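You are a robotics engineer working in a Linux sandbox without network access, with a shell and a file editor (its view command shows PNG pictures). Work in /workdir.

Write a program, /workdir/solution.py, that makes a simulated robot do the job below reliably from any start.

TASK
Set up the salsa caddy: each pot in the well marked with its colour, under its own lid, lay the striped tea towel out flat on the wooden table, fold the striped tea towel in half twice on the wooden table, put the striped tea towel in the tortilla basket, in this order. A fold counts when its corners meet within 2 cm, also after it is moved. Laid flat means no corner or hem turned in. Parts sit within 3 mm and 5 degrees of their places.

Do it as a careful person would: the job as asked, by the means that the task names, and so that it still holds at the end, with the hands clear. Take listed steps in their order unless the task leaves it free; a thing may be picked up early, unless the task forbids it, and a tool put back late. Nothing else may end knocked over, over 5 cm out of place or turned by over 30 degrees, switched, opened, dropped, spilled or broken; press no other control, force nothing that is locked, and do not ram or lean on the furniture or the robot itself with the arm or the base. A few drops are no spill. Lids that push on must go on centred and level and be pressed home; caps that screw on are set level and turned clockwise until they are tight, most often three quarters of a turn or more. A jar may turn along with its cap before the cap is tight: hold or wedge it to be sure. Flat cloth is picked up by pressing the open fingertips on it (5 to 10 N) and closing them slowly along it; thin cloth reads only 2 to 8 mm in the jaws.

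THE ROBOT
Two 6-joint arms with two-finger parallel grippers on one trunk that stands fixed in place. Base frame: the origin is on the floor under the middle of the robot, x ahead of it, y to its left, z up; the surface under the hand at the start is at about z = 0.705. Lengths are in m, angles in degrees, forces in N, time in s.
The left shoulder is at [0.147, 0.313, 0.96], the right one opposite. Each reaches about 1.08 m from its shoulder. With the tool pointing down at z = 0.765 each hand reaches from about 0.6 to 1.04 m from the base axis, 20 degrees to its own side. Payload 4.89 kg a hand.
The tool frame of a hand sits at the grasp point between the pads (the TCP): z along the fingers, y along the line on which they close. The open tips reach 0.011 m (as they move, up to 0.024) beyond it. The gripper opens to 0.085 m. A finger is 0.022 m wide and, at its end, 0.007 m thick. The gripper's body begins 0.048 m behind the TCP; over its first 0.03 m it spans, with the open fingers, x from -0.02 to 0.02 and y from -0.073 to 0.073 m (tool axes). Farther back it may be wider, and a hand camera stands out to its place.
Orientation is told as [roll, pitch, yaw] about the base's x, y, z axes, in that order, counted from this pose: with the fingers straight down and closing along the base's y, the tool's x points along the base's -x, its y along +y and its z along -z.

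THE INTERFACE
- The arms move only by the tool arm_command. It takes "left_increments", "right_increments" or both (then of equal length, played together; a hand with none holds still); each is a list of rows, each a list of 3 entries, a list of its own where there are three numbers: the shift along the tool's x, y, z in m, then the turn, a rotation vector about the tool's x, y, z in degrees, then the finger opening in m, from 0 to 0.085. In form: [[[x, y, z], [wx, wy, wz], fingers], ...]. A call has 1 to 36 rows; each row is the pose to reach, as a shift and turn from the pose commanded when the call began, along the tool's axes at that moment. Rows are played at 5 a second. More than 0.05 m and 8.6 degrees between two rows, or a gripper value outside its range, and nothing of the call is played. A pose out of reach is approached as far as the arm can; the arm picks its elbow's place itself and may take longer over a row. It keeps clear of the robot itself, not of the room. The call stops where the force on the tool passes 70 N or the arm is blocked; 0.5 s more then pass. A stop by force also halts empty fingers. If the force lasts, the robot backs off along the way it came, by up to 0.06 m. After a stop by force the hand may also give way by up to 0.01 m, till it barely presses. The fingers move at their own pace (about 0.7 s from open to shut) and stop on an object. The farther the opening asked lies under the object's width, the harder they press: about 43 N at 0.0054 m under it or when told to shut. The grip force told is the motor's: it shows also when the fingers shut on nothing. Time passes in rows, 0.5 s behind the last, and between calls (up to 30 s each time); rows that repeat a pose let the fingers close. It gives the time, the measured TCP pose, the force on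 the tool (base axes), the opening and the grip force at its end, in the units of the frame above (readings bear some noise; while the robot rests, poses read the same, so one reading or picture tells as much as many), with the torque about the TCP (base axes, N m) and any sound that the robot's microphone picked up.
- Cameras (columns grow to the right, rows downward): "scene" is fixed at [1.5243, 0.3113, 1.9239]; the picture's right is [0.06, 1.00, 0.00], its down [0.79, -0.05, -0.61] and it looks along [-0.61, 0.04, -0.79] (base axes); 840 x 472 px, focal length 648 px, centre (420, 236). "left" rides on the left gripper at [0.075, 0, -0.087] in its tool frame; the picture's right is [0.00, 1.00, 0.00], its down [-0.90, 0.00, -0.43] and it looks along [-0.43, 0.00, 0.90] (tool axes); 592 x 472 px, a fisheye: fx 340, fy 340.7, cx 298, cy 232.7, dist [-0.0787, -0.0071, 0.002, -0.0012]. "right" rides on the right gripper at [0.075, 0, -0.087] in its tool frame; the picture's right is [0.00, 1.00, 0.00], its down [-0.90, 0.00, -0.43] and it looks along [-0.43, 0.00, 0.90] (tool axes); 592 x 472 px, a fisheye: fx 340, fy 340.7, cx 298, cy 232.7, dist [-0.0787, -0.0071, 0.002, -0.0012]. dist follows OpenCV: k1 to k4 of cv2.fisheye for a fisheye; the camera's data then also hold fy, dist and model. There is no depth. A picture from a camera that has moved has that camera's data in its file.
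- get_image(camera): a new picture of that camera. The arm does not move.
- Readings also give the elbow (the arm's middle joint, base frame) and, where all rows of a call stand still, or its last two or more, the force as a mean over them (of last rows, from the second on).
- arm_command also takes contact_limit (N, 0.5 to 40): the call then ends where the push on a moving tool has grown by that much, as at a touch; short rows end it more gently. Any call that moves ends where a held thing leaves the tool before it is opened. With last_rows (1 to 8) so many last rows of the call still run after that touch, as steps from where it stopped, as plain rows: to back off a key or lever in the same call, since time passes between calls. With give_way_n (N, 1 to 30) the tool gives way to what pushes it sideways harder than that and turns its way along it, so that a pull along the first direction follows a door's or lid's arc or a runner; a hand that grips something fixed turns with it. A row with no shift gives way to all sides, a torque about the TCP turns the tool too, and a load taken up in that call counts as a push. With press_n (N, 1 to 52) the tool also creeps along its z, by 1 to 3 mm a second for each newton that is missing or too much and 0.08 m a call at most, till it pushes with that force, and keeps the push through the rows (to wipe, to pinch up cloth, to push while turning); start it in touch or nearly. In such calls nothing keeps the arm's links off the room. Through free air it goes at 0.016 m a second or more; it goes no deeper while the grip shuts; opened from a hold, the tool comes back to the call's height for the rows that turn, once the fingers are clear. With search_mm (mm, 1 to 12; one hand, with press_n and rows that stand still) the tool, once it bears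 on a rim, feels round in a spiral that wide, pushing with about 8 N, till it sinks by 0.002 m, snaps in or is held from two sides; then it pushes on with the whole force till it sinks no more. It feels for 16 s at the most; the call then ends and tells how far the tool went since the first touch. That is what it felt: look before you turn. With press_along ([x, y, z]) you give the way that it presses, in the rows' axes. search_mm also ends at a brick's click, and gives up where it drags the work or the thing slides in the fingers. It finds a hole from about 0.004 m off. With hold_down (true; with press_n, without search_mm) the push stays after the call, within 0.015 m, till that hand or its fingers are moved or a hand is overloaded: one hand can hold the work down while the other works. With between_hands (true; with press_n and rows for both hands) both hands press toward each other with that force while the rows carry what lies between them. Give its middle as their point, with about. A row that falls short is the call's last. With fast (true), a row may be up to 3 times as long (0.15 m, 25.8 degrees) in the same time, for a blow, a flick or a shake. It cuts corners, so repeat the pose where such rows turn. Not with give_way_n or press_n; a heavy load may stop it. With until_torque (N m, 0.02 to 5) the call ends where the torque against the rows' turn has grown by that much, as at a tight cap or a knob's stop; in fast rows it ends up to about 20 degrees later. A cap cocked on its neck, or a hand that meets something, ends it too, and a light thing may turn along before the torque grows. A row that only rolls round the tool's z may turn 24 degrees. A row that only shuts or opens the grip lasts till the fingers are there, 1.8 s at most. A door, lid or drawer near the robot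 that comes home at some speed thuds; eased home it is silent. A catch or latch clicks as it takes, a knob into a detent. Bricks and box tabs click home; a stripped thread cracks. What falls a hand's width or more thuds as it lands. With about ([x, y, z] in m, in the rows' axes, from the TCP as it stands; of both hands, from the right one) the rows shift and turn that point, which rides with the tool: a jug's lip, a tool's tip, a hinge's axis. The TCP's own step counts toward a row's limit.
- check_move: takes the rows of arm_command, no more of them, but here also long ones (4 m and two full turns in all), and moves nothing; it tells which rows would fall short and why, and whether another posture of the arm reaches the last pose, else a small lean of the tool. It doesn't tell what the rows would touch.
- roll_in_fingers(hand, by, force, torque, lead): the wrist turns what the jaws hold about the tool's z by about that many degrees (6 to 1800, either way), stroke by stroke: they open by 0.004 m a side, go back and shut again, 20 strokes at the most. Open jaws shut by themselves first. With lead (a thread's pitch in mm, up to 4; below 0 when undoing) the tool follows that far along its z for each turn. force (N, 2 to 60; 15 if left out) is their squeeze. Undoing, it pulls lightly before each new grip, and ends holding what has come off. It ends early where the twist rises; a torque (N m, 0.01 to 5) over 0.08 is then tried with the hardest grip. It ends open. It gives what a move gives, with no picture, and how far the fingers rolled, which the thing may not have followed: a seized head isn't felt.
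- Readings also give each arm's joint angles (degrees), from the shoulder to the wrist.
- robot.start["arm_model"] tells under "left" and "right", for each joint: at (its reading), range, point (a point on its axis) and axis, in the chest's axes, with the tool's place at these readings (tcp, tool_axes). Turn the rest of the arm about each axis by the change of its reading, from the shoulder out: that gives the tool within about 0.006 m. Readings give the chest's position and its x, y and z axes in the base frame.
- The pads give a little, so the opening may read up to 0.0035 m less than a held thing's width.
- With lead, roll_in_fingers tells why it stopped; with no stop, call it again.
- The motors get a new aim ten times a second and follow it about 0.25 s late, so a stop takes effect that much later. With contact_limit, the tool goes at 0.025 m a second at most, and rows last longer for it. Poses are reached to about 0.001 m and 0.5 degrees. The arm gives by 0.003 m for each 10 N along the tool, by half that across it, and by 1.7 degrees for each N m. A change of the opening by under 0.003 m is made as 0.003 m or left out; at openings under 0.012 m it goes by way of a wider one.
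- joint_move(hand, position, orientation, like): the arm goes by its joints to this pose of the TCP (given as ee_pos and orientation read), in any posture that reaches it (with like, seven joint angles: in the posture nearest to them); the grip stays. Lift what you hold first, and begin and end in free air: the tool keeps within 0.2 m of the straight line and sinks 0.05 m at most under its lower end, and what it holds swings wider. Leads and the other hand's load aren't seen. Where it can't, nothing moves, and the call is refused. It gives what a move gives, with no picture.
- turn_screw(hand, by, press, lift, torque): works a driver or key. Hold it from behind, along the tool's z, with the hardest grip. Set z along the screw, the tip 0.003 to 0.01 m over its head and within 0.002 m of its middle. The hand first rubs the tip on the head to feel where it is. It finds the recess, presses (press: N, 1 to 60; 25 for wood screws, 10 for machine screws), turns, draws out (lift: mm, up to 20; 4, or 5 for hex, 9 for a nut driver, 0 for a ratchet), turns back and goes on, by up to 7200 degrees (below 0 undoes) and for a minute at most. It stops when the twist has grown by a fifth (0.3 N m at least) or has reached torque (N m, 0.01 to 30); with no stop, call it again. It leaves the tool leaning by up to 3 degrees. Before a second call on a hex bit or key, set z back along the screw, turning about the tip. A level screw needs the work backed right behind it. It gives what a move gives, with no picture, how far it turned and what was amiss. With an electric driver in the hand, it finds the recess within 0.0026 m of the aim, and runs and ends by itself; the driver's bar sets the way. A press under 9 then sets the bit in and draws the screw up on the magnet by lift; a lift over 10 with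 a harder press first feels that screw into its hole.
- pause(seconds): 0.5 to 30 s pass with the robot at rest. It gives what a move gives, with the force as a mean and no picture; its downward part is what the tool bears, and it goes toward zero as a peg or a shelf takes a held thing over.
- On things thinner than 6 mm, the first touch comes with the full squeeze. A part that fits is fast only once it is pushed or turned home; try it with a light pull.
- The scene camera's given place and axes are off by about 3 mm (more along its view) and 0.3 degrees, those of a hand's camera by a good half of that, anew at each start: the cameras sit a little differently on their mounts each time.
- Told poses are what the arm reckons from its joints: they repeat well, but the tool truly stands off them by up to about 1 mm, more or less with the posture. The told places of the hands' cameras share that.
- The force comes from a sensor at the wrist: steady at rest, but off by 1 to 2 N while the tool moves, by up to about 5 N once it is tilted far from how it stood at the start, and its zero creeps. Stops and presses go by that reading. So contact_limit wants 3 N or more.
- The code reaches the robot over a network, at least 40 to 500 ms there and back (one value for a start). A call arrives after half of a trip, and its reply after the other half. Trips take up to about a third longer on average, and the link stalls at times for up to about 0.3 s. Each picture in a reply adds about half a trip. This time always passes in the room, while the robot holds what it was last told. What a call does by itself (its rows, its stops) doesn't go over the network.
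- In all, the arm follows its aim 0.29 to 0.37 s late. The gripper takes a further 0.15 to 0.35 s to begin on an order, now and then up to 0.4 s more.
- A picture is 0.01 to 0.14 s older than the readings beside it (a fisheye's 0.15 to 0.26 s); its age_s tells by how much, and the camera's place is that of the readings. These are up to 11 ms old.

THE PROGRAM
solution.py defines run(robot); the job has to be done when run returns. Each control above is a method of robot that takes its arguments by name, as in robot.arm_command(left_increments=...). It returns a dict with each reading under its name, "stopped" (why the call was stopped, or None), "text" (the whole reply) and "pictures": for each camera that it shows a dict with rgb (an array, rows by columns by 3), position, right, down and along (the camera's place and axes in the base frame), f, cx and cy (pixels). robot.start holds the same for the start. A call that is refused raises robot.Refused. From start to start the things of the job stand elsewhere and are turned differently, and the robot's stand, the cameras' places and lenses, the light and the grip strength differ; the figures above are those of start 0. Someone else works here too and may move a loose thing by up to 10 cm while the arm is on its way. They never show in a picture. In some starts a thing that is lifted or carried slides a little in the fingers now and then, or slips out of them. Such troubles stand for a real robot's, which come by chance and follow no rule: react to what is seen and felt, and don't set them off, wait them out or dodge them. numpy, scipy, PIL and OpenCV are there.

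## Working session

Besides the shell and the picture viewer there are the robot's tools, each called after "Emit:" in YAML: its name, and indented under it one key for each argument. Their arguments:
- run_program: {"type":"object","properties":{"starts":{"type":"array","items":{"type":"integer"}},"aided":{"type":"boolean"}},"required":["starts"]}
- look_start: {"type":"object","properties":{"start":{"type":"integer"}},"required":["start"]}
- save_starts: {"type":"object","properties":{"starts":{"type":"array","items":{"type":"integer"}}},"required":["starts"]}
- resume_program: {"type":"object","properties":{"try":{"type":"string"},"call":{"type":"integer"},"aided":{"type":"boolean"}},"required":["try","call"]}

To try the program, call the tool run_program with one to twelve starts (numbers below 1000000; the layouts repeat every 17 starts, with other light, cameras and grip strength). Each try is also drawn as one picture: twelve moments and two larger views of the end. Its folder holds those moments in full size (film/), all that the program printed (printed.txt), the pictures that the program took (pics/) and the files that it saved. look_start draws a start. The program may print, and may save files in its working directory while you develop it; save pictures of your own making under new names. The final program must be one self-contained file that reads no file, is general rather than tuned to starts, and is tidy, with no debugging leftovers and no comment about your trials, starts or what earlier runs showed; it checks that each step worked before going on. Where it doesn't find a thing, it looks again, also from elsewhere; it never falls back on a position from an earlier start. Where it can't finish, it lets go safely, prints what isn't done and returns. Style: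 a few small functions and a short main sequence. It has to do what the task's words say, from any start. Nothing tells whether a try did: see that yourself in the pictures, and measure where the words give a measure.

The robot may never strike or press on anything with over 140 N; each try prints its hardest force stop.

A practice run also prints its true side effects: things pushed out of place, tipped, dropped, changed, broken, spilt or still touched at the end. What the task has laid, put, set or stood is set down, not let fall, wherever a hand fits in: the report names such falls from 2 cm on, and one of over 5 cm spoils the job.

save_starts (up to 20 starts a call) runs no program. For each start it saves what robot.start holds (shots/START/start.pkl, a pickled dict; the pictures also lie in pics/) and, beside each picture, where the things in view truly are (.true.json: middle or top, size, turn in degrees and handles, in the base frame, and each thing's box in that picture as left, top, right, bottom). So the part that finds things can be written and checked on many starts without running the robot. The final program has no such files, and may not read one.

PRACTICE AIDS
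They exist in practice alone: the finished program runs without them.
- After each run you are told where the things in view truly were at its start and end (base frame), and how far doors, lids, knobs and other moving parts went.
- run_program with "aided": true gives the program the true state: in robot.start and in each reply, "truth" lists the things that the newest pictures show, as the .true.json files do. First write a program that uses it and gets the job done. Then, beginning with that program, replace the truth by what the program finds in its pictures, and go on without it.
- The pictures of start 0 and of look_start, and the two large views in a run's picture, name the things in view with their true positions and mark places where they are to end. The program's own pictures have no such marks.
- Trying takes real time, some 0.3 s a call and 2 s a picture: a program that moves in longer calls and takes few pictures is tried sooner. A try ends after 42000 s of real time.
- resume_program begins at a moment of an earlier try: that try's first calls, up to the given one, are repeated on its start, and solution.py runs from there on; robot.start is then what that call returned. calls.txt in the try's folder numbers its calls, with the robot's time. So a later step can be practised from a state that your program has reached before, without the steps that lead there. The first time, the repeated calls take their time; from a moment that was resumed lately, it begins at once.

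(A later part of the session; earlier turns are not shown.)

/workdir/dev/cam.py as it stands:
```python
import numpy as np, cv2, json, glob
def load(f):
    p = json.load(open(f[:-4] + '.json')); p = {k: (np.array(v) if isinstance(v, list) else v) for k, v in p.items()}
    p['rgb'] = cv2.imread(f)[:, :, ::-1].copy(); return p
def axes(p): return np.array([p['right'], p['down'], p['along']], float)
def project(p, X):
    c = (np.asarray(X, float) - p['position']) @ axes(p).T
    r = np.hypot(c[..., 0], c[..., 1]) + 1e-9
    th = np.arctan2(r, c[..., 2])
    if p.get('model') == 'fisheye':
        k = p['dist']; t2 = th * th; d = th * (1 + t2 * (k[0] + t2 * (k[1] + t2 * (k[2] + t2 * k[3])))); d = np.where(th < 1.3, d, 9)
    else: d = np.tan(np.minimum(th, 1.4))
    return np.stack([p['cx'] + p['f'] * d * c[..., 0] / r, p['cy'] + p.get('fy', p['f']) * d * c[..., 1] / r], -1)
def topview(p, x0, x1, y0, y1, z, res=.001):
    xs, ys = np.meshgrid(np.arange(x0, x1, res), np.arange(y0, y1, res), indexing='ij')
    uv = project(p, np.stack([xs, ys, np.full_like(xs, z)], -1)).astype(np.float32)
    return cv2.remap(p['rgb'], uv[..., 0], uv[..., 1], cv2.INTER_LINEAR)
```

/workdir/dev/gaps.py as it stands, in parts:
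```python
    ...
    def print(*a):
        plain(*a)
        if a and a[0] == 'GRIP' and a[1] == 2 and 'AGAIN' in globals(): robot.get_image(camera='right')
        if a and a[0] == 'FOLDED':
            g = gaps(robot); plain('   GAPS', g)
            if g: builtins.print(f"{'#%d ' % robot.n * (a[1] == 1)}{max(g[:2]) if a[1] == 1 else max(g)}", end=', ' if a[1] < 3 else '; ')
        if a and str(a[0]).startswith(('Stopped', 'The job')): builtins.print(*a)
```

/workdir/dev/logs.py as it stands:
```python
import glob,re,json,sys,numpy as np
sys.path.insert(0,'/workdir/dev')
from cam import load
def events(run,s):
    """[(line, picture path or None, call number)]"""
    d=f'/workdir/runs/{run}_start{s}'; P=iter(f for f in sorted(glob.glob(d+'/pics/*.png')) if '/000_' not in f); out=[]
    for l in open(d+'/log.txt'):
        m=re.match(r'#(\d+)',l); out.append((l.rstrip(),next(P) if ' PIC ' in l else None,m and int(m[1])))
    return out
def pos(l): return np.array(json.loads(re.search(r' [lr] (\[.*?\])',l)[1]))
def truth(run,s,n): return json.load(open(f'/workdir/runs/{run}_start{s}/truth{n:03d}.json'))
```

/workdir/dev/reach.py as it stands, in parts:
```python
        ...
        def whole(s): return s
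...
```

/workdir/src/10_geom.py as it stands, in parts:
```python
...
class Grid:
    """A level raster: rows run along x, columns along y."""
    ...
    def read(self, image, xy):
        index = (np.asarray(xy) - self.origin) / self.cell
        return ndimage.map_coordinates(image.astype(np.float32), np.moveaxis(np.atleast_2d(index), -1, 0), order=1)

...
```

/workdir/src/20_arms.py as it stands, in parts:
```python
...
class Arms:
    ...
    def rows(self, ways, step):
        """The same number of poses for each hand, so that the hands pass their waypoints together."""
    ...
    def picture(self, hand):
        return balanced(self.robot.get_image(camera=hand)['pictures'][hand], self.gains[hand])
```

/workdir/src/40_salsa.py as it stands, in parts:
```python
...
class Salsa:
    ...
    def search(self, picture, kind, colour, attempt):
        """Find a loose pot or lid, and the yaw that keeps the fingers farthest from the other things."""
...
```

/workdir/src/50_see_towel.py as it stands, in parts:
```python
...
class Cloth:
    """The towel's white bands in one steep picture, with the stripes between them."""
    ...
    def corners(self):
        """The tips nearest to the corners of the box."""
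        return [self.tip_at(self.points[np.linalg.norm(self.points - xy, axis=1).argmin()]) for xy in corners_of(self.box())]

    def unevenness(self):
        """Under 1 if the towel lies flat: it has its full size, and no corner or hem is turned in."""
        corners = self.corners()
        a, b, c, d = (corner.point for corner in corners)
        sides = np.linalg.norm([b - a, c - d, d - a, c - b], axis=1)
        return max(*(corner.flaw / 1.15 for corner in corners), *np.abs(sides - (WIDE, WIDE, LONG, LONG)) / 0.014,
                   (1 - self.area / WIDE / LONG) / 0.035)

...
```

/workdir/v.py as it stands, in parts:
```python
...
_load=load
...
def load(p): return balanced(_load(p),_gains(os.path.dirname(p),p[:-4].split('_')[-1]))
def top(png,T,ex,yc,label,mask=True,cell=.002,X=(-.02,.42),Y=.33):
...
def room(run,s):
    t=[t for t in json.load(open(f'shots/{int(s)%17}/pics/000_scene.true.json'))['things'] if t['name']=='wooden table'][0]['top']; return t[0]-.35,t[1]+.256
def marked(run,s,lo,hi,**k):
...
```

```bash
cd /workdir; ls runs | tail -8; ls runs/073* ; ls runs/073*/*/ | head -50; cat zs.py; cat dev/x.py; cat mock.py; cat dev/reach.py
```

```text
066_start39
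067_start39
068_start39
069_start39
070_start39
071_start39
072_start39
073_start39
calls.txt
film
film.png
log.txt
pics
printed.txt
solution.py
truth007.json
truth011.json
truth014.json
truth020.json
truth023.json
truth025.json
truth030.json
truth032.json
truth034.json
truth039.json
truth041.json
truth045.json
runs/073_start39/film/:
00_151s.png
01_159s.png
02_159s.png
03_168s.png
04_178s.png
05_191s.png
06_191s.png
07_203s.png
08_215s.png
09_228s.png
10_228s.png
11_228s.png

runs/073_start39/pics/:
098_left.json
098_left.png
106_right.json
106_right.png
111_right.json
111_right.png
114_right.json
114_right.png
121_right.json
121_right.png
125_right.json
125_right.png
127_right.json
127_right.png
133_left.json
133_left.png
135_left.json
135_left.png
137_left.json
137_left.png
143_right.json
143_right.png
145_right.json
145_right.png
150_left.json
150_left.png
import glob,cv2,numpy as np,sys
ims=[]
for r in sys.argv[1:]:
    r,_,k=r.partition(':')
    for f in [f for f in sorted(glob.glob(f'runs/{r}_start*/pics/*t.png')) if '/000_' not in f and (k or 'right' in f)][slice(*eval(k)) if k else slice(None)]:
        im=np.ascontiguousarray(cv2.resize(cv2.imread(f)[190:310,216:376],None,fx=2.2,fy=2.2,interpolation=cv2.INTER_CUBIC)[::-1,::-1]); cv2.putText(im,r+' '+f.split('/')[-1][:5],(2,12),0,.4,(255,0,0)); ims.append(im)
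n=min(len(ims),4); ims+=[0*ims[0]]*(-len(ims)%n)
cv2.imwrite('viz/b.png',np.vstack([np.hstack(ims[i:i+n]) for i in range(0,len(ims),n)]))

# helpers for resumed experiments
colour_gains = lambda picture: np.ones(3)
def begin(robot):
    robot.start.setdefault('pictures', {}); [robot.start['pictures'].setdefault(h, None) for h in SIDE]
    robot = Logged(robot); arms = Arms(robot)
    if not robot.things('wooden table') or not robot.things('striped tea towel'): robot.get_image(camera='left')
    tx, ty, _ = (robot.things('wooden table') or [{'top': (.686, -.136, 0)}])[0]['top']
    t = Towel(arms, Caddy({'red': np.array([tx - .346 + .14, ty + .256 + .33])}, ray(0)))
    for b in robot.things('tortilla basket'):
        if 'top' in b: t.basket = Box(np.array(b['top'][:2]), b['yaw'] + 90, BASKET)
    return robot, arms, t
def own(robot): return np.array(robot.things('striped tea towel')[0]['own_corners'])
def say(robot, arms, what):
    c = own(robot); V = lambda i, j: np.round(1000 * (c[i] - c[j])).astype(int).tolist(); D = lambda i, j: round(1000 * np.linalg.norm(c[i] - c[j]))
    pairs = [(i, j) for i in range(4) for j in range(i) if D(i, j) < 130]
    builtins.print(f'#{robot.n}', what, 'w', arms.opening('left'), arms.opening('right'), 'z', np.round(1000 * c[:, 2] - 705).astype(int).tolist(), ' '.join(f'{i}{j}:{V(i, j)}'.replace(' ', '') for i, j in pairs))
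def pair(middle, angle, half, z=None, lean=0):
    return {hand: To((lambda xy: xy if z is None else at(xy, z))(np.add(middle, side * half * ray(angle))), angle, None, side * lean * at(ray(angle + 90), 0)) for hand, side in SIDE.items()}
def ways(*pairs): return {hand: [p[hand] for p in pairs] for hand in SIDE}
def land(robot, t, middle, angle, half, length, x, lean=0, push=0.035):
    arms, high = t.arms, TOUCH + length + 0.035
    t.carry(ways(pair(middle, angle, half, high, lean)), 0.025); say(robot, arms, 'hang')
    back = (max(t.edge - 0.05, 0.3), t.y)
    t.carry(ways(*[pair(middle + (back - middle) * k / 4, angle + (90 - angle) * k / 4, half, high, lean) for k in range(1, 5)], pair(back, 90, half, TOUCH + 0.07, lean)), 0.025); say(robot, arms, 'beyond')
    t.carry(ways(pair((t.edge + 0.03, t.y), 90, half, TOUCH + 0.03, lean), pair((t.edge + x - 0.025, t.y), 90, half, TOUCH + 0.025, lean), pair((t.edge + x, t.y), 90, half, TOUCH + 0.008, lean)), 0.02); say(robot, arms, 'drawn')
    arms.move({hand: [To(opening=0.02)] for hand in SIDE})
    arms.move(ways(pair((t.edge + x + push, t.y), 90, half, TOUCH + 0.008, lean)), step=0.012)
    t.rise(); say(robot, arms, 'released')
def nip(robot, t, hand, xy, yaw, force, opening, rows=1, lean=None, until=0.012):
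    arms = t.arms; M = lambda *w, **k: arms.move({hand: list(w)}, **k)
    M(*[To(at(xy, TOUCH + r), yaw, opening, lean) for r in (0.08, 0.02)])
    M(arms.above(hand, -0.03), step=0.005, contact_limit=4)
    M(*[To()] * (2 + int(force > 12) * 4), press_n=force); z = arms.position(hand)[2]; f = arms.force(hand)[2]
    M(*[To(opening=o) for o in np.linspace(opening, until, rows + 1)[1:]], press_n=force); w = arms.opening(hand); f2 = arms.force(hand)[2]
    M(arms.above(hand, 0.003 + 0.0003 * max(force - 8, 0))._replace(opening=0))
    M(arms.above(hand, 0.04), step=0.015)
    say(robot, arms, f'F{force} o{opening} rows{rows} z{z} f{f},{f2} w{w}')
def unnip(t, hand, opening):
    arms = t.arms; M = lambda *w, **k: arms.move({hand: list(w)}, **k)
    M(arms.above(hand, -0.04), step=0.015); M(To(), To(opening=opening), To(), press_n=3); M(arms.above(hand, 0.06))
def tilted(middle, half, rise, lean, tilt, opening=None):
    return {h: w._replace(opening=opening, lean=Rotation.from_matrix(turn([0, tilt, 0]) @ turn(w.lean)).as_rotvec(degrees=True)) for h, w in pair(middle, 90, half, TOUCH + rise, lean).items()}
def draw(robot, t, half, x, lean, tilt=35, y=None):
    arms = t.arms; y = t.y if y is None else y
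    t.carry(ways(tilted((t.edge + 0.03, t.y), half, 0.03, lean, 0), tilted((t.edge + x - 0.025, y), half, 0.025, lean, tilt), tilted((t.edge + x, y), half, 0.009, lean, tilt)), 0.02); say(robot, arms, 'drawn')
    arms.move({hand: [To(opening=0.018)] for hand in SIDE}); say(robot, arms, 'opened')
    arms.move(ways(tilted((t.edge + x + 0.04, y), half, 0.035, lean, tilt)), step=0.015)
    t.rise(); say(robot, arms, f"released top {robot.things('striped tea towel')[0]['top_z']}")
"""smoke test: python3 mock.py START  (kinematic mock; pictures are the start's)"""
import pickle,json,sys,os,runpy,numpy as np
from scipy.spatial.transform import Rotation as Rot
sys.path.insert(0,'/workdir/dev'); import kin
n=int(sys.argv[1]); S=pickle.load(open(f'/workdir/shots/{n}/start.pkl','rb')); T=json.load(open(f'/workdir/shots/{n}/pics/000_scene.true.json'))['things']
D=np.diag([-1.,1,-1])
class R:
    class Refused(Exception): pass
    def __init__(s):
        s.start=dict(S,truth=T); s.t=0; s.p={h:(np.array(S[h+'_ee_pos']),kin.ori(*S[h+'_orientation']),.085) for h in('left','right')}; s.q={h:None for h in s.p}
    def reply(s):
        r=dict(t=s.t,stopped=None,text='',truth=T)
        for h,(p,A,g) in s.p.items():
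            r.update({h+'_ee_pos':p.round(4).tolist(),h+'_orientation':Rot.from_matrix(A@D).as_euler('xyz',degrees=True).round(1).tolist(),h+'_ft_force':[0,0,0],h+'_mean force':[0,0,0],h+'_moment':[0,0,0],h+'_opening':round(max(g,.003),4),h+'_grasp_force':0})
        return r
    def arm_command(s,**k):
        L={len(v) for a,v in k.items() if 'incr' in a}; assert len(L)==1 and 1<=min(L)<=36,L
        json.dumps(k)
        for h in s.p:
            if h+'_increments' in k:
                p0,A0,_=s.p[h]; a,B=np.zeros(3),np.eye(3)
                for i,(d,w,g) in enumerate(k[h+'_increments']):
                    if i%8==7: s.q[h]=kin.ik(h,p0+A0@a,A0@B,s.q[h])[0]
                    W=Rot.from_rotvec(w,degrees=True).as_matrix(); assert np.linalg.norm(d-a)<=.05 and np.degrees(Rot.from_matrix(B.T@W).magnitude())<=8.6 and 0<=g<=.085,(d,a,w,g); a,B=np.array(d),W
                s.p[h]=(p0+A0@a,A0@B,g); s.q[h],e=kin.ik(h,s.p[h][0],s.p[h][1],s.q[h])
                if e>.002: print('UNREACHABLE',h,s.p[h][0].round(3),round(e,3),s.q[h].round())
        s.t+=.2*min(L)+.5; return s.reply()
    def pause(s,seconds): s.t+=seconds; return s.reply()
    def get_image(s,camera): return dict(pictures={camera:S['pictures'][camera]},truth=T,text='',stopped=None)
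os.makedirs(f'/tmp/mock_start{n}',exist_ok=True); os.chdir(f'/tmp/mock_start{n}'); open('log.txt','w')
r=R(); runpy.run_path('/workdir/solution.py')['run'](r); print('ok, t',round(r.t))

def run(robot):
    arms = Arms(robot)
    class Fake:
        def __init__(s, c, w, l): s.c = np.array(c); s.w, s.l = w, l; s.area = 1; s.points = s.c[None]
        def box(s): return Box(s.c, 0, np.array([s.w, s.l]))
        def whole(s): return s
        def stripes(s, xy): return 90
        def halving_line(s, inset=0): return s.c + np.outer((-1, 1), ray(0)) * (s.w / 2 - inset)
        def pinch_spot(s, p, angles, m): return p + .02 * unit(s.c - p), angles[0]
        def tips(s): return [Tip(s.c + d, -unit(d), 0, 0, 1, .2) for d in ((.14, .2), (-.14, -.2), (.14, -.2), (-.14, .2))]
    global Cloth
    for ex, yc, bx, by in ((.486, .169, .98, .252), (.486, .12, .98, .187), (.436, .22, .93, .313), (.386, .27, .88, .339), (.336, .12, .83, .19)):
        print('layout', ex, yc)
        t = Towel(arms, Caddy({'red': np.array([ex + .14, yc + .33])}, ray(0))); t.basket = Box(np.array([bx, by]), 0, BASKET)
        f = Fake((ex + .16, yc), WIDE, LONG); Cloth = lambda *a: f
        def go(name, *a):
            print('  ', name)
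            try: t.look(); getattr(t, name)(*a)
            except Lost: print('   lost'); t.put_down()
        go('fold', f.halving_line(.016), FOLDS[0]); f = Fake((ex + .16, yc), LONG / 2, WIDE); go('fold', f.halving_line(.022), FOLDS[1]); f = Fake((ex + .145, by), *PACKET); go('stow', f)
        t.look_in_basket(); f.c = t.basket.middle; print('   fetch'); t.fetch(f)
def r3(v, n=3): return ''
```

```bash
cd /workdir; cat runs/073_start39/log.txt | cut -c1-190 | head -60; python3 - <<'E'
import cv2,numpy as np
ims=[cv2.imread(f'runs/073_start39/pics/{n}.png') for n in ('106_right','114_right')]
cv2.imwrite('viz/a.png',np.hstack(ims))
E
```

```text
#1 t=152/3 l [0.5883,0.1204,0.8616] o=[0.0,12.1,-0.8] F=[0.5,0.3,-0.3] w=0.0483 g=0.1  
   TOWEL [[0.385,-0.037,0.706],[0.383,-0.033,0.708],[0.387,0.281,0.708],[0.39,0.278,0.706]] open 0.49 top 0.716
#2 t=156/9 r [0.4033,0.1242,0.7714] o=[-0.1,-0.1,-0.9] F=[0.2,0.4,0.8] w=0.032 g=0.0  
#3 t=159/18 r [0.4042,0.1244,0.7312] o=[-0.1,-0.1,-0.9] F=[0.8,-0.3,2.7] w=0.032 g=0.1 {'contact_limit': 4} stopped in row 10 (right hand): the force on the tool changed by as much as was as
#4 t=160/25 r [0.4039,0.1242,0.731] o=[0.0,-0.2,-1.0] F=[1.8,0.1,4.3] w=0.032 g=0.0 {'press_n': 5} 
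#5 t=162/41 r [0.404,0.1246,0.7318] o=[0.3,-0.1,-0.9] F=[0.3,0.6,5.2] w=0.0109 g=1.7 {'press_n': 5} 
   TOWEL [[0.381,-0.03,0.706],[0.378,-0.022,0.708],[0.382,0.272,0.71],[0.387,0.271,0.706]] open 0.49 top 0.721
#6 t=164/49 r [0.4036,0.1236,0.7332] o=[0.3,-0.1,-0.9] F=[0.9,0.2,-0.4] w=0.0029 g=9.3  
   TOWEL [[0.381,-0.03,0.706],[0.376,-0.018,0.708],[0.379,0.266,0.709],[0.387,0.272,0.706]] open 0.49 top 0.723
#7 PIC right
#8 t=167/68 r [0.4278,0.1196,0.7357] o=[-0.3,0.1,-0.9] F=[0.1,-0.2,0.6] w=0.0029 g=9.2  
   TOWEL [[0.382,-0.03,0.706],[0.379,-0.011,0.708],[0.379,0.253,0.709],[0.387,0.272,0.707]] open 0.49 top 0.727
#9 t=168/75 r [0.4277,0.1195,0.7325] o=[-0.3,0.2,-0.9] F=[0.6,0.3,0.6] w=0.0029 g=9.5 {'press_n': 5} 
   TOWEL [[0.382,-0.03,0.706],[0.379,-0.011,0.708],[0.379,0.253,0.71],[0.387,0.272,0.707]] open 0.49 top 0.726
#10 t=170/89 r [0.4277,0.1198,0.7303] o=[-0.2,0.2,-0.9] F=[0.0,-1.4,5.5] w=0.0365 g=0.0 {'press_n': 5} 
   TOWEL [[0.384,-0.034,0.706],[0.381,-0.017,0.708],[0.381,0.259,0.71],[0.39,0.276,0.707]] open 0.48 top 0.725
#11 PIC right
#12 t=172/98 r [0.4276,0.1196,0.7589] o=[-0.3,0.1,-0.9] F=[0.5,-0.4,-1.0] w=0.0365 g=0.3  
   TOWEL [[0.384,-0.034,0.706],[0.381,-0.018,0.708],[0.381,0.261,0.709],[0.39,0.276,0.707]] open 0.49 top 0.731
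#13 t=173/101 r [0.3859,0.1205,0.7714] o=[-0.1,-0.2,-0.9] F=[0.8,0.1,0.3] w=0.0365 g=0.0  
   TOWEL [[0.384,-0.034,0.706],[0.381,-0.018,0.708],[0.381,0.261,0.709],[0.39,0.276,0.707]] open 0.49 top 0.73
#14 PIC right
#15 t=175/106 l [0.5879,0.1209,0.7717] o=[0.3,11.9,0.2] F=[-0.3,0.1,0.0] w=0.0483 g=0.1  
#15 t=175/106 r [0.3825,0.1206,0.7716] o=[-0.1,-0.2,-0.4] F=[0.1,0.3,0.3] w=0.0403 g=0.2  
#16 t=178/116 l [0.5883,0.1209,0.7296] o=[0.3,11.8,0.2] F=[-0.1,0.4,1.5] w=0.0483 g=0.7 {'contact_limit': 4} stopped in row 10 (right hand): the force on the tool changed by as much as was a
#16 t=178/116 r [0.383,0.1207,0.73] o=[0.1,-0.3,-0.4] F=[0.3,-0.1,1.4] w=0.0403 g=0.0 {'contact_limit': 4} stopped in row 10 (right hand): the force on the tool changed by as much as was ask
   TOWEL [[0.384,-0.035,0.706],[0.381,-0.018,0.708],[0.381,0.261,0.709],[0.39,0.276,0.707]] open 0.49 top 0.73
#17 t=179/124 l [0.5884,0.1208,0.7294] o=[0.2,11.8,0.2] F=[-0.7,1.0,4.7] w=0.0483 g=0.8 {'press_n': 6} 
#17 t=179/124 r [0.3831,0.1209,0.7297] o=[0.2,-0.3,-0.4] F=[0.3,-0.9,4.3] w=0.0403 g=0.2 {'press_n': 6} 
#18 t=182/144 l [0.5892,0.1205,0.7321] o=[0.0,11.8,0.1] F=[1.6,0.0,5.1] w=0.0112 g=1.6 {'press_n': 6} 
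#18 t=182/144 r [0.383,0.1214,0.7315] o=[0.2,-0.3,-0.3] F=[1.3,2.2,6.3] w=0.0112 g=0.6 {'press_n': 6} 
   TOWEL [[0.386,-0.022,0.706],[0.384,-0.007,0.708],[0.382,0.249,0.71],[0.393,0.265,0.707]] open 0.46 top 0.743
#19 t=184/157 l [0.5888,0.121,0.7323] o=[0.3,11.9,0.2] F=[0.2,0.0,0.5] w=0.0045 g=12.5  
#19 t=184/157 r [0.3826,0.1207,0.7319] o=[-0.2,-0.2,-0.3] F=[0.5,-0.3,0.3] w=0.0029 g=6.2  
   TOWEL [[0.386,-0.022,0.706],[0.383,-0.007,0.708],[0.379,0.244,0.71],[0.39,0.261,0.707]] open 0.45 top 0.744
#20 PIC right
   TOWEL [[0.386,-0.022,0.706],[0.384,-0.007,0.708],[0.379,0.244,0.71],[0.39,0.261,0.707]] open 0.45 top 0.744
#21 t=185/172 l [0.5881,0.1213,0.7621] o=[0.4,11.9,0.2] F=[-0.3,0.5,-0.9] w=0.0035 g=33.6  
#21 t=185/172 r [0.3831,0.121,0.7615] o=[-0.2,-0.2,-0.3] F=[0.5,-0.4,-0.1] w=0.0029 g=6.3  
   TOWEL [[0.386,-0.013,0.706],[0.384,0.002,0.708],[0.379,0.238,0.71],[0.389,0.255,0.707]] open 0.44 top 0.765
GRIP 1 0.0029 0.0035
#22 t=191/225 l [0.3003,0.2226,0.8011] o=[0.2,11.7,90.0] F=[-0.1,-0.6,0.4] w=0.0032 g=34.0  
#22 t=191/225 r [0.3007,0.0163,0.8012] o=[0.3,0.2,90.1] F=[0.8,1.0,0.5] w=0.0029 g=7.1  
   TOWEL [[0.304,0.02,0.634],[0.308,0.028,0.633],[0.3,0.027,0.634],[0.302,0.019,0.634]] open 0.07 top 0.793
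#23 PIC right
   TOWEL [[0.299,0.02,0.634],[0.305,0.028,0.633],[0.295,0.027,0.634],[0.297,0.019,0.634]] open 0.07 top 0.793
#24 t=196/260 l [0.549,0.288,0.7387] o=[12.2,11.7,92.5] F=[-0.7,0.5,0.8] w=0.0035 g=33.8  
#24 t=196/260 r [0.5503,0.0818,0.7374] o=[12.1,0.0,90.2] F=[0.8,0.0,-0.3] w=0.0029 g=7.2  
   TOWEL [[0.405,0.086,0.707],[0.404,0.092,0.706],[0.399,0.088,0.712],[0.404,0.081,0.708]] open 0.25 top 0.734
#25 PIC right
   TOWEL [[0.405,0.086,0.707],[0.404,0.092,0.706],[0.399,0.088,0.712],[0.404,0.082,0.708]] open 0.25 top 0.734
#26 t=197/273 l [0.5492,0.2881,0.7388] o=[12.2,11.7,92.6] F=[-0.1,0.2,0.2] w=0.0195 g=0.1  
#26 t=197/273 r [0.5502,0.0817,0.7373] o=[12.5,0.2,90.1] F=[0.5,0.0,0.0] w=0.0195 g=0.0  
   TOWEL [[0.405,0.086,0.707],[0.404,0.092,0.706],[0.4,0.088,0.712],[0.404,0.081,0.708]] open 0.26 top 0.725
#27 t=199/279 l [0.5574,0.2883,0.7791] o=[12.2,11.7,92.6] F=[-0.1,0.1,-0.6] w=0.0195 g=0.1  
#27 t=199/279 r [0.5583,0.082,0.778] o=[12.5,0.2,90.1] F=[0.3,0.0,-1.2] w=0.0195 g=0.0  
   TOWEL [[0.405,0.086,0.707],[0.404,0.092,0.706],[0.401,0.087,0.713],[0.404,0.082,0.708]] open 0.26 top 0.723
#28 t=200/281 l [0.5582,0.2874,0.8689] o=[12.1,11.6,92.6] F=[0.4,-0.1,-0.3] w=0.0195 g=0.1  
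#28 t=200/281 r [0.5589,0.0825,0.8669] o=[12.5,0.2,90.1] F=[1.6,-0.6,-0.9] w=0.0195 g=0.1  
#29 t=203/287 l [0.5151,0.1188,1.1586] o=[0.4,-0.1,-0.1] F=[1.0,0.3,-0.9] w=0.0848 g=0.1  
```

View /workdir/viz/a.png

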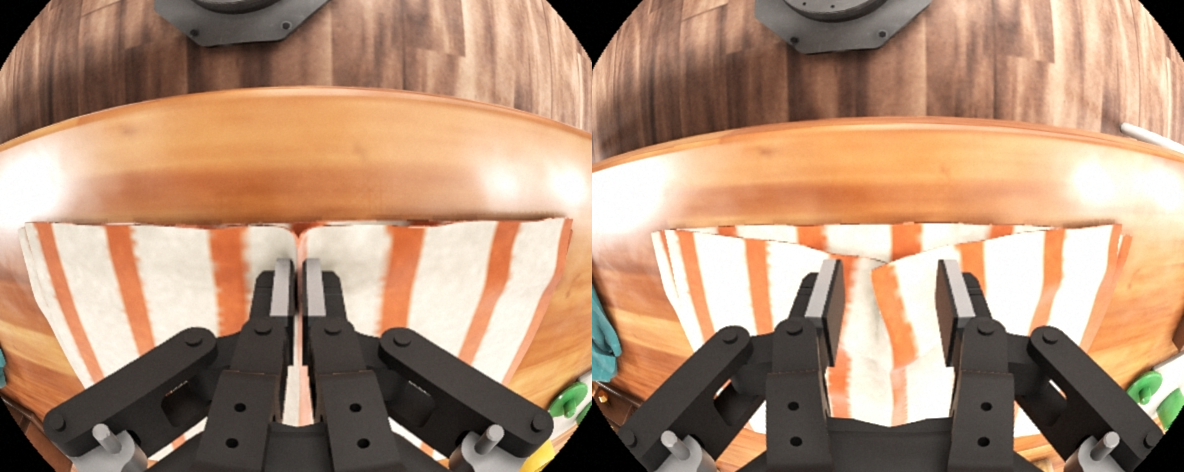

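```bash
cd /workdir; cat v.py | head -40; cat > t31.py <<'E'
import pickle,glob,numpy as np,cv2
from scipy import ndimage
out=[]
def sym(rgb,rows,cols):
    g=np.log(rgb.max(-1).astype(np.float32)+20); g=np.minimum(g,np.log(110))
    gx=ndimage.gaussian_filter(g,1,order=(0,1))[rows[0]:rows[1]]
    u=np.arange(*cols,.5); cs=np.arange(286,310,.25); sc=[]
    for c in cs:
        a=np.array([np.interp(c+u,np.arange(592),r) for r in gx]); b=np.array([np.interp(c-u,np.arange(592),r) for r in gx])
        sc.append(-(a*b).sum())
    return cs[np.argmax(sc)]
for n in list(range(100,124)):
    S=pickle.load(open(f'shots/{n}/start.pkl','rb'))
    row=[]
    for h in('left','right'):
        p=S['pictures'][h]; row+=[round(sym(p['rgb'],(270,320),(90,150))-p['cx'],1),round(sym(p['rgb'],(380,460),(90,250))-p['cx'],1)]
    out.append(row); print(n,row,S['pictures']['left']['cx'],S['pictures']['right']['cx'])
print(np.std(out,0),np.mean(out,0))
E
python3 t31.py
```

```text
"""python3 v.py run start [first [last]] -> viz/a.png: top-down views of all pictures with mask, truth corners"""
import sys,glob; sys.path.insert(0,'dev')
from logs import *
exec(''.join(open(f).read() for f in sorted(glob.glob('src/*.py')))); r3=lambda *a:0; print_=print; print=lambda *a:0
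import functools,os
_load=load
@functools.lru_cache(None)
def _gains(d,cam): return colour_gains(_load(f'{d}/000_{cam}.png')) if os.path.exists(f'{d}/000_{cam}.png') else np.ones(3)
def load(p): return balanced(_load(p),_gains(os.path.dirname(p),p[:-4].split('_')[-1]))
def top(png,T,ex,yc,label,mask=True,cell=.002,X=(-.02,.42),Y=.33):
    p=load(png); g=Grid((ex+X[0],ex+X[1]-1e-4),(yc-Y,yc+Y-1e-4),cell)
    im=np.ascontiguousarray(np.uint8((sample(p,g.points(TABLE+.002))[0]-1).clip(0,255))[...,::-1]); px=lambda q:tuple(int(round(a)) for a in ((np.array(q[:2])-g.origin)/g.cell)[::-1])
    if mask:
        c=Cloth(p,Grid((ex,ex+.36),(yc-.28,yc+.28),.002))
        for q in c.grid.border(c.mask): cv2.circle(im,px(q),0,(255,0,0))
        if c.area>.003:
            for h in c.long_hems()[:1]: cv2.line(im,px(h.right),px(h.left),(255,0,255),1)
            for k in c.tips():
                if k.flaw<2.5: cv2.putText(im,f'{k.flaw:.1f}',px(k.point+.03*k.inward+(0,-.012)),0,.35,(0,0,0))
    for t in T:
        if 'towel' in t['name']:
            for k,q in enumerate(t['own_corners']): cv2.putText(im,str(k),px(q),0,.35,(0,90,0)); cv2.circle(im,px(q),1,(0,255,0),-1)
            label+=f" {t['lies_open']}"
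    cv2.putText(im,label,(2,11),0,.4,(0,255,255)); return im
def sheet(ims,cols):
    ims=ims+[0*ims[0]]*(-len(ims)%cols); cv2.imwrite('viz/a.png',np.vstack([np.hstack(ims[i:i+cols]) for i in range(0,len(ims),cols)]))
def room(run,s):
    t=[t for t in json.load(open(f'shots/{int(s)%17}/pics/000_scene.true.json'))['things'] if t['name']=='wooden table'][0]['top']; return t[0]-.35,t[1]+.256
def marked(run,s,lo,hi,**k):
    E=events(run,s); ex,yc=room(run,s); out=[]
    for i,(l,p,n) in enumerate(E):
        if p and lo<=n<=hi and load(p)['position'][0]<ex+.3:
            im=top(p,truth(run,s,n),ex,yc,f'{s}#{n}',**k); X=k.get('X',(-.02,.42)); Y=k.get('Y',.33); c=k.get('cell',.002)
            for l2,p2,n2 in E[i+1:]:
                if p2: break
                if "'contact_limit': 4" in l2:
                    q=pos(l2)[:2]; yaw=json.loads(re.search(r'o=(\[.*?\])',l2)[1])[2]
                    cv2.line(im,*[tuple(int(a) for a in ((q+d*.0235*ray(yaw+90)-(ex+X[0],yc-Y))/c)[::-1]) for d in (1,-1)],(0,0,0),2)
                if l2.startswith('LOST'): cv2.putText(im,'LOST',(2,24),0,.4,(0,0,255))
            out.append(im)
100 [np.float64(-4.5), np.float64(-4.0), np.float64(-1.5), np.float64(-1.8)] 298.0 298.0
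101 [np.float64(-4.2), np.float64(-4.0), np.float64(-3.0), np.float64(-3.0)] 298.0 298.0
102 [np.float64(2.0), np.float64(2.5), np.float64(0.8), np.float64(0.5)] 298.0 298.0
103 [np.float64(-1.8), np.float64(-1.8), np.float64(-1.2), np.float64(-1.5)] 298.0 298.0
104 [np.float64(1.0), np.float64(1.5), np.float64(-0.8), np.float64(-0.5)] 298.0 298.0
105 [np.float64(0.5), np.float64(1.0), np.float64(-3.5), np.float64(-3.0)] 298.0 298.0
106 [np.float64(1.8), np.float64(2.0), np.float64(0.0), np.float64(0.2)] 298.0 298.0
107 [np.float64(-1.5), np.float64(-1.0), np.float64(-4.2), np.float64(-4.5)] 298.0 298.0
108 [np.float64(-2.5), np.float64(-3.0), np.float64(-2.8), np.float64(-3.0)] 298.0 298.0
109 [np.float64(-0.8), np.float64(-0.2), np.float64(2.8), np.float64(3.0)] 298.0 298.0
110 [np.float64(0.5), np.float64(1.5), np.float64(1.8), np.float64(2.5)] 298.0 298.0
111 [np.float64(-1.5), np.float64(-1.5), np.float64(4.0), np.float64(5.0)] 298.0 298.0
112 [np.float64(3.0), np.float64(3.5), np.float64(1.0), np.float64(2.2)] 298.0 298.0
113 [np.float64(1.0), np.float64(1.2), np.float64(-5.5), np.float64(-5.5)] 298.0 298.0
114 [np.float64(-2.5), np.float64(-2.2), np.float64(3.0), np.float64(3.5)] 298.0 298.0
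115 [np.float64(-4.0), np.float64(-4.2), np.float64(-3.0), np.float64(-3.0)] 298.0 298.0
116 [np.float64(0.5), np.float64(1.0), np.float64(-3.0), np.float64(-2.5)] 298.0 298.0
117 [np.float64(-4.0), np.float64(-3.5), np.float64(-1.5), np.float64(-0.8)] 298.0 298.0
118 [np.float64(-0.8), np.float64(-0.8), np.float64(-4.0), np.float64(-4.0)] 298.0 298.0
119 [np.float64(-3.0), np.float64(-2.5), np.float64(2.0), np.float64(3.0)] 298.0 298.0
120 [np.float64(2.5), np.float64(3.2), np.float64(-6.0), np.float64(-6.5)] 298.0 298.0
121 [np.float64(-1.0), np.float64(-0.5), np.float64(-3.5), np.float64(-3.0)] 298.0 298.0
122 [np.float64(-1.5), np.float64(-2.2), np.float64(0.0), np.float64(0.5)] 298.0 298.0
123 [np.float64(0.0), np.float64(-0.2), np.float64(-2.5), np.float64(-2.5)] 298.0 298.0
[2.14935391 2.29635883 2.69849495 2.98670375] [-0.86666667 -0.59166667 -1.275      -1.02916667]
```

```bash
cd /workdir; cat dev/logs.py; cat > t32.py <<'E'
import sys; sys.argv=['v']
src=open('v.py').read(); exec(src[:src.index('def top(')]); exec(src[src.index('def room('):src.index('def marked(')])
print=print_
def fingers_middle(picture):
    edges = ndimage.gaussian_filter(np.log(np.minimum(picture['rgb'][270:440].max(-1), 90) + 20.0), 1, order=(0, 1))
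    middle = int(2*picture['cx'])
    mirrored = sum(np.convolve(row, row) for row in edges*(np.abs(np.arange(592)-picture['cx'])<200))[middle-24:middle+25]
    return (middle-24+mirrored.argmin())/2
for s in range(62,74):
    d=glob.glob(f'runs/049_start{s}')[0]; p0=_load(d+'/pics/000_left.png'); off=fingers_middle(p0)-p0['cx']
    E=events('049',s); ex,yc=room('049',s); res=[]
    for i,(l,p,n) in enumerate(E):
        if p and 'left' in p and any(e[0].startswith('LOOK') for e in E[i+1:i+3]):
            T=[t for t in truth('049',s,n) if 'towel' in t['name']]
            if not T or T[0]['lies_open']<.97: continue
            c=Cloth(load(p),Grid((ex,ex+.36),(yc-.28,yc+.28),.002)).whole()
            if c.unevenness()<1.2:
                res.append(np.mean([k.point for k in c.corners()],0)-np.mean(T[0]['own_corners'],0)[:2])
    print(s,off,round(off/340*.54*1000,1),np.round(1000*np.array(res),1).tolist()[:4])
E
python3 t32.py
```

```text
import glob,re,json,sys,numpy as np
sys.path.insert(0,'/workdir/dev')
from cam import load
def events(run,s):
    """[(line, picture path or None, call number)]"""
    d=f'/workdir/runs/{run}_start{s}'; P=iter(f for f in sorted(glob.glob(d+'/pics/*.png')) if '/000_' not in f); out=[]
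    for l in open(d+'/log.txt'):
        m=re.match(r'#(\d+)',l); out.append((l.rstrip(),next(P) if ' PIC ' in l else None,m and int(m[1])))
    return out
def pos(l): return np.array(json.loads(re.search(r' [lr] (\[.*?\])',l)[1]))
def truth(run,s,n): return json.load(open(f'/workdir/runs/{run}_start{s}/truth{n:03d}.json'))
62 -3.0 -4.8 [[-1.0, -5.4]]
63 0.0 0.0 []
64 -1.0 -1.6 [[-2.7, 2.2], [2.5, 1.0]]
65 -5.0 -7.9 [[-6.1, -4.9], [0.9, -4.3]]
66 -1.5 -2.4 [[3.7, 1.4]]
67 0.5 0.8 [[-1.2, 0.6]]
68 -0.5 -0.8 [[1.1, -3.4], [1.1, -6.7], [1.0, -6.5], [2.6, -5.5]]
69 0.5 0.8 [[-6.1, -0.4]]
70 0.5 0.8 [[-2.8, -2.1], [2.9, -0.8]]
71 -4.0 -6.4 [[-2.4, -0.0], [1.7, -0.6], [1.5, -2.7]]
72 -1.0 -1.6 [[-1.2, -2.5]]
73 3.5 5.6 [[-2.8, -2.3], [-1.0, -2.0], [1.6, -2.9]]
```

```bash
cd /workdir; cat > t33.py <<'E'
import sys,glob,re,json,numpy as np
run=sys.argv[1]
for d in sorted(glob.glob(f'runs/{run}_start*')):
    last=None; out=[]
    for l in open(d+'/log.txt'):
        if 'TOWEL' in l: last=np.array(json.loads(re.search(r'(\[\[.*\]\])',l)[1]))
        if l.startswith('FOLDED 1') and last is not None:
            c=last; pairs=[]
            for i,j in ((0,1),(2,3)):
                t,b=(i,j) if c[i,2]>c[j,2] else (j,i); pairs.append((c[b,1],np.round(1000*(c[t]-c[b])[:2]).astype(int).tolist()))
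            out.append(str([p[1] for p in sorted(pairs)]).replace(' ','')+l[9:].strip().replace(' ',''))
    print(d[-2:],' | '.join(out))
E
python3 t33.py 049
```

```text
62 [[-1,-7],[0,5]][0.22,0.326]0.98 | [[-1,5],[0,4]][0.222,0.319]0.98
63 
64 [[2,9],[3,4]][0.222,0.321]0.96 | [[-12,13],[-8,25]][0.224,0.33]0.95
65 [[-1,-1],[0,0]][0.22,0.318]0.98 | [[-1,-1],[-2,-1]][0.221,0.319]0.98
66 [[-5,-6],[-1,-7]][0.221,0.318]0.97
67 [[-2,-1],[2,2]][0.22,0.318]0.98
68 [[-2,-2],[1,0]][0.221,0.319]0.98 | [[-16,15],[3,-16]][0.223,0.328]0.95
69 [[-2,-1],[0,-1]][0.22,0.32]0.98
70 [[-1,-1],[-1,2]][0.222,0.318]0.98 | [[1,3],[1,-2]][0.221,0.319]0.97
71 [[-4,-1],[3,0]][0.222,0.318]0.99 | [[0,6],[-1,5]][0.222,0.322]0.97 | [[-1,-7],[-1,-2]][0.222,0.32]0.97
72 [[-2,2],[1,4]][0.222,0.323]0.97
73 [[-1,6],[0,6]][0.224,0.323]0.97 | [[-5,0],[1,0]][0.223,0.324]0.97 | [[-4,-16],[-3,-8]][0.223,0.327]0.96
```

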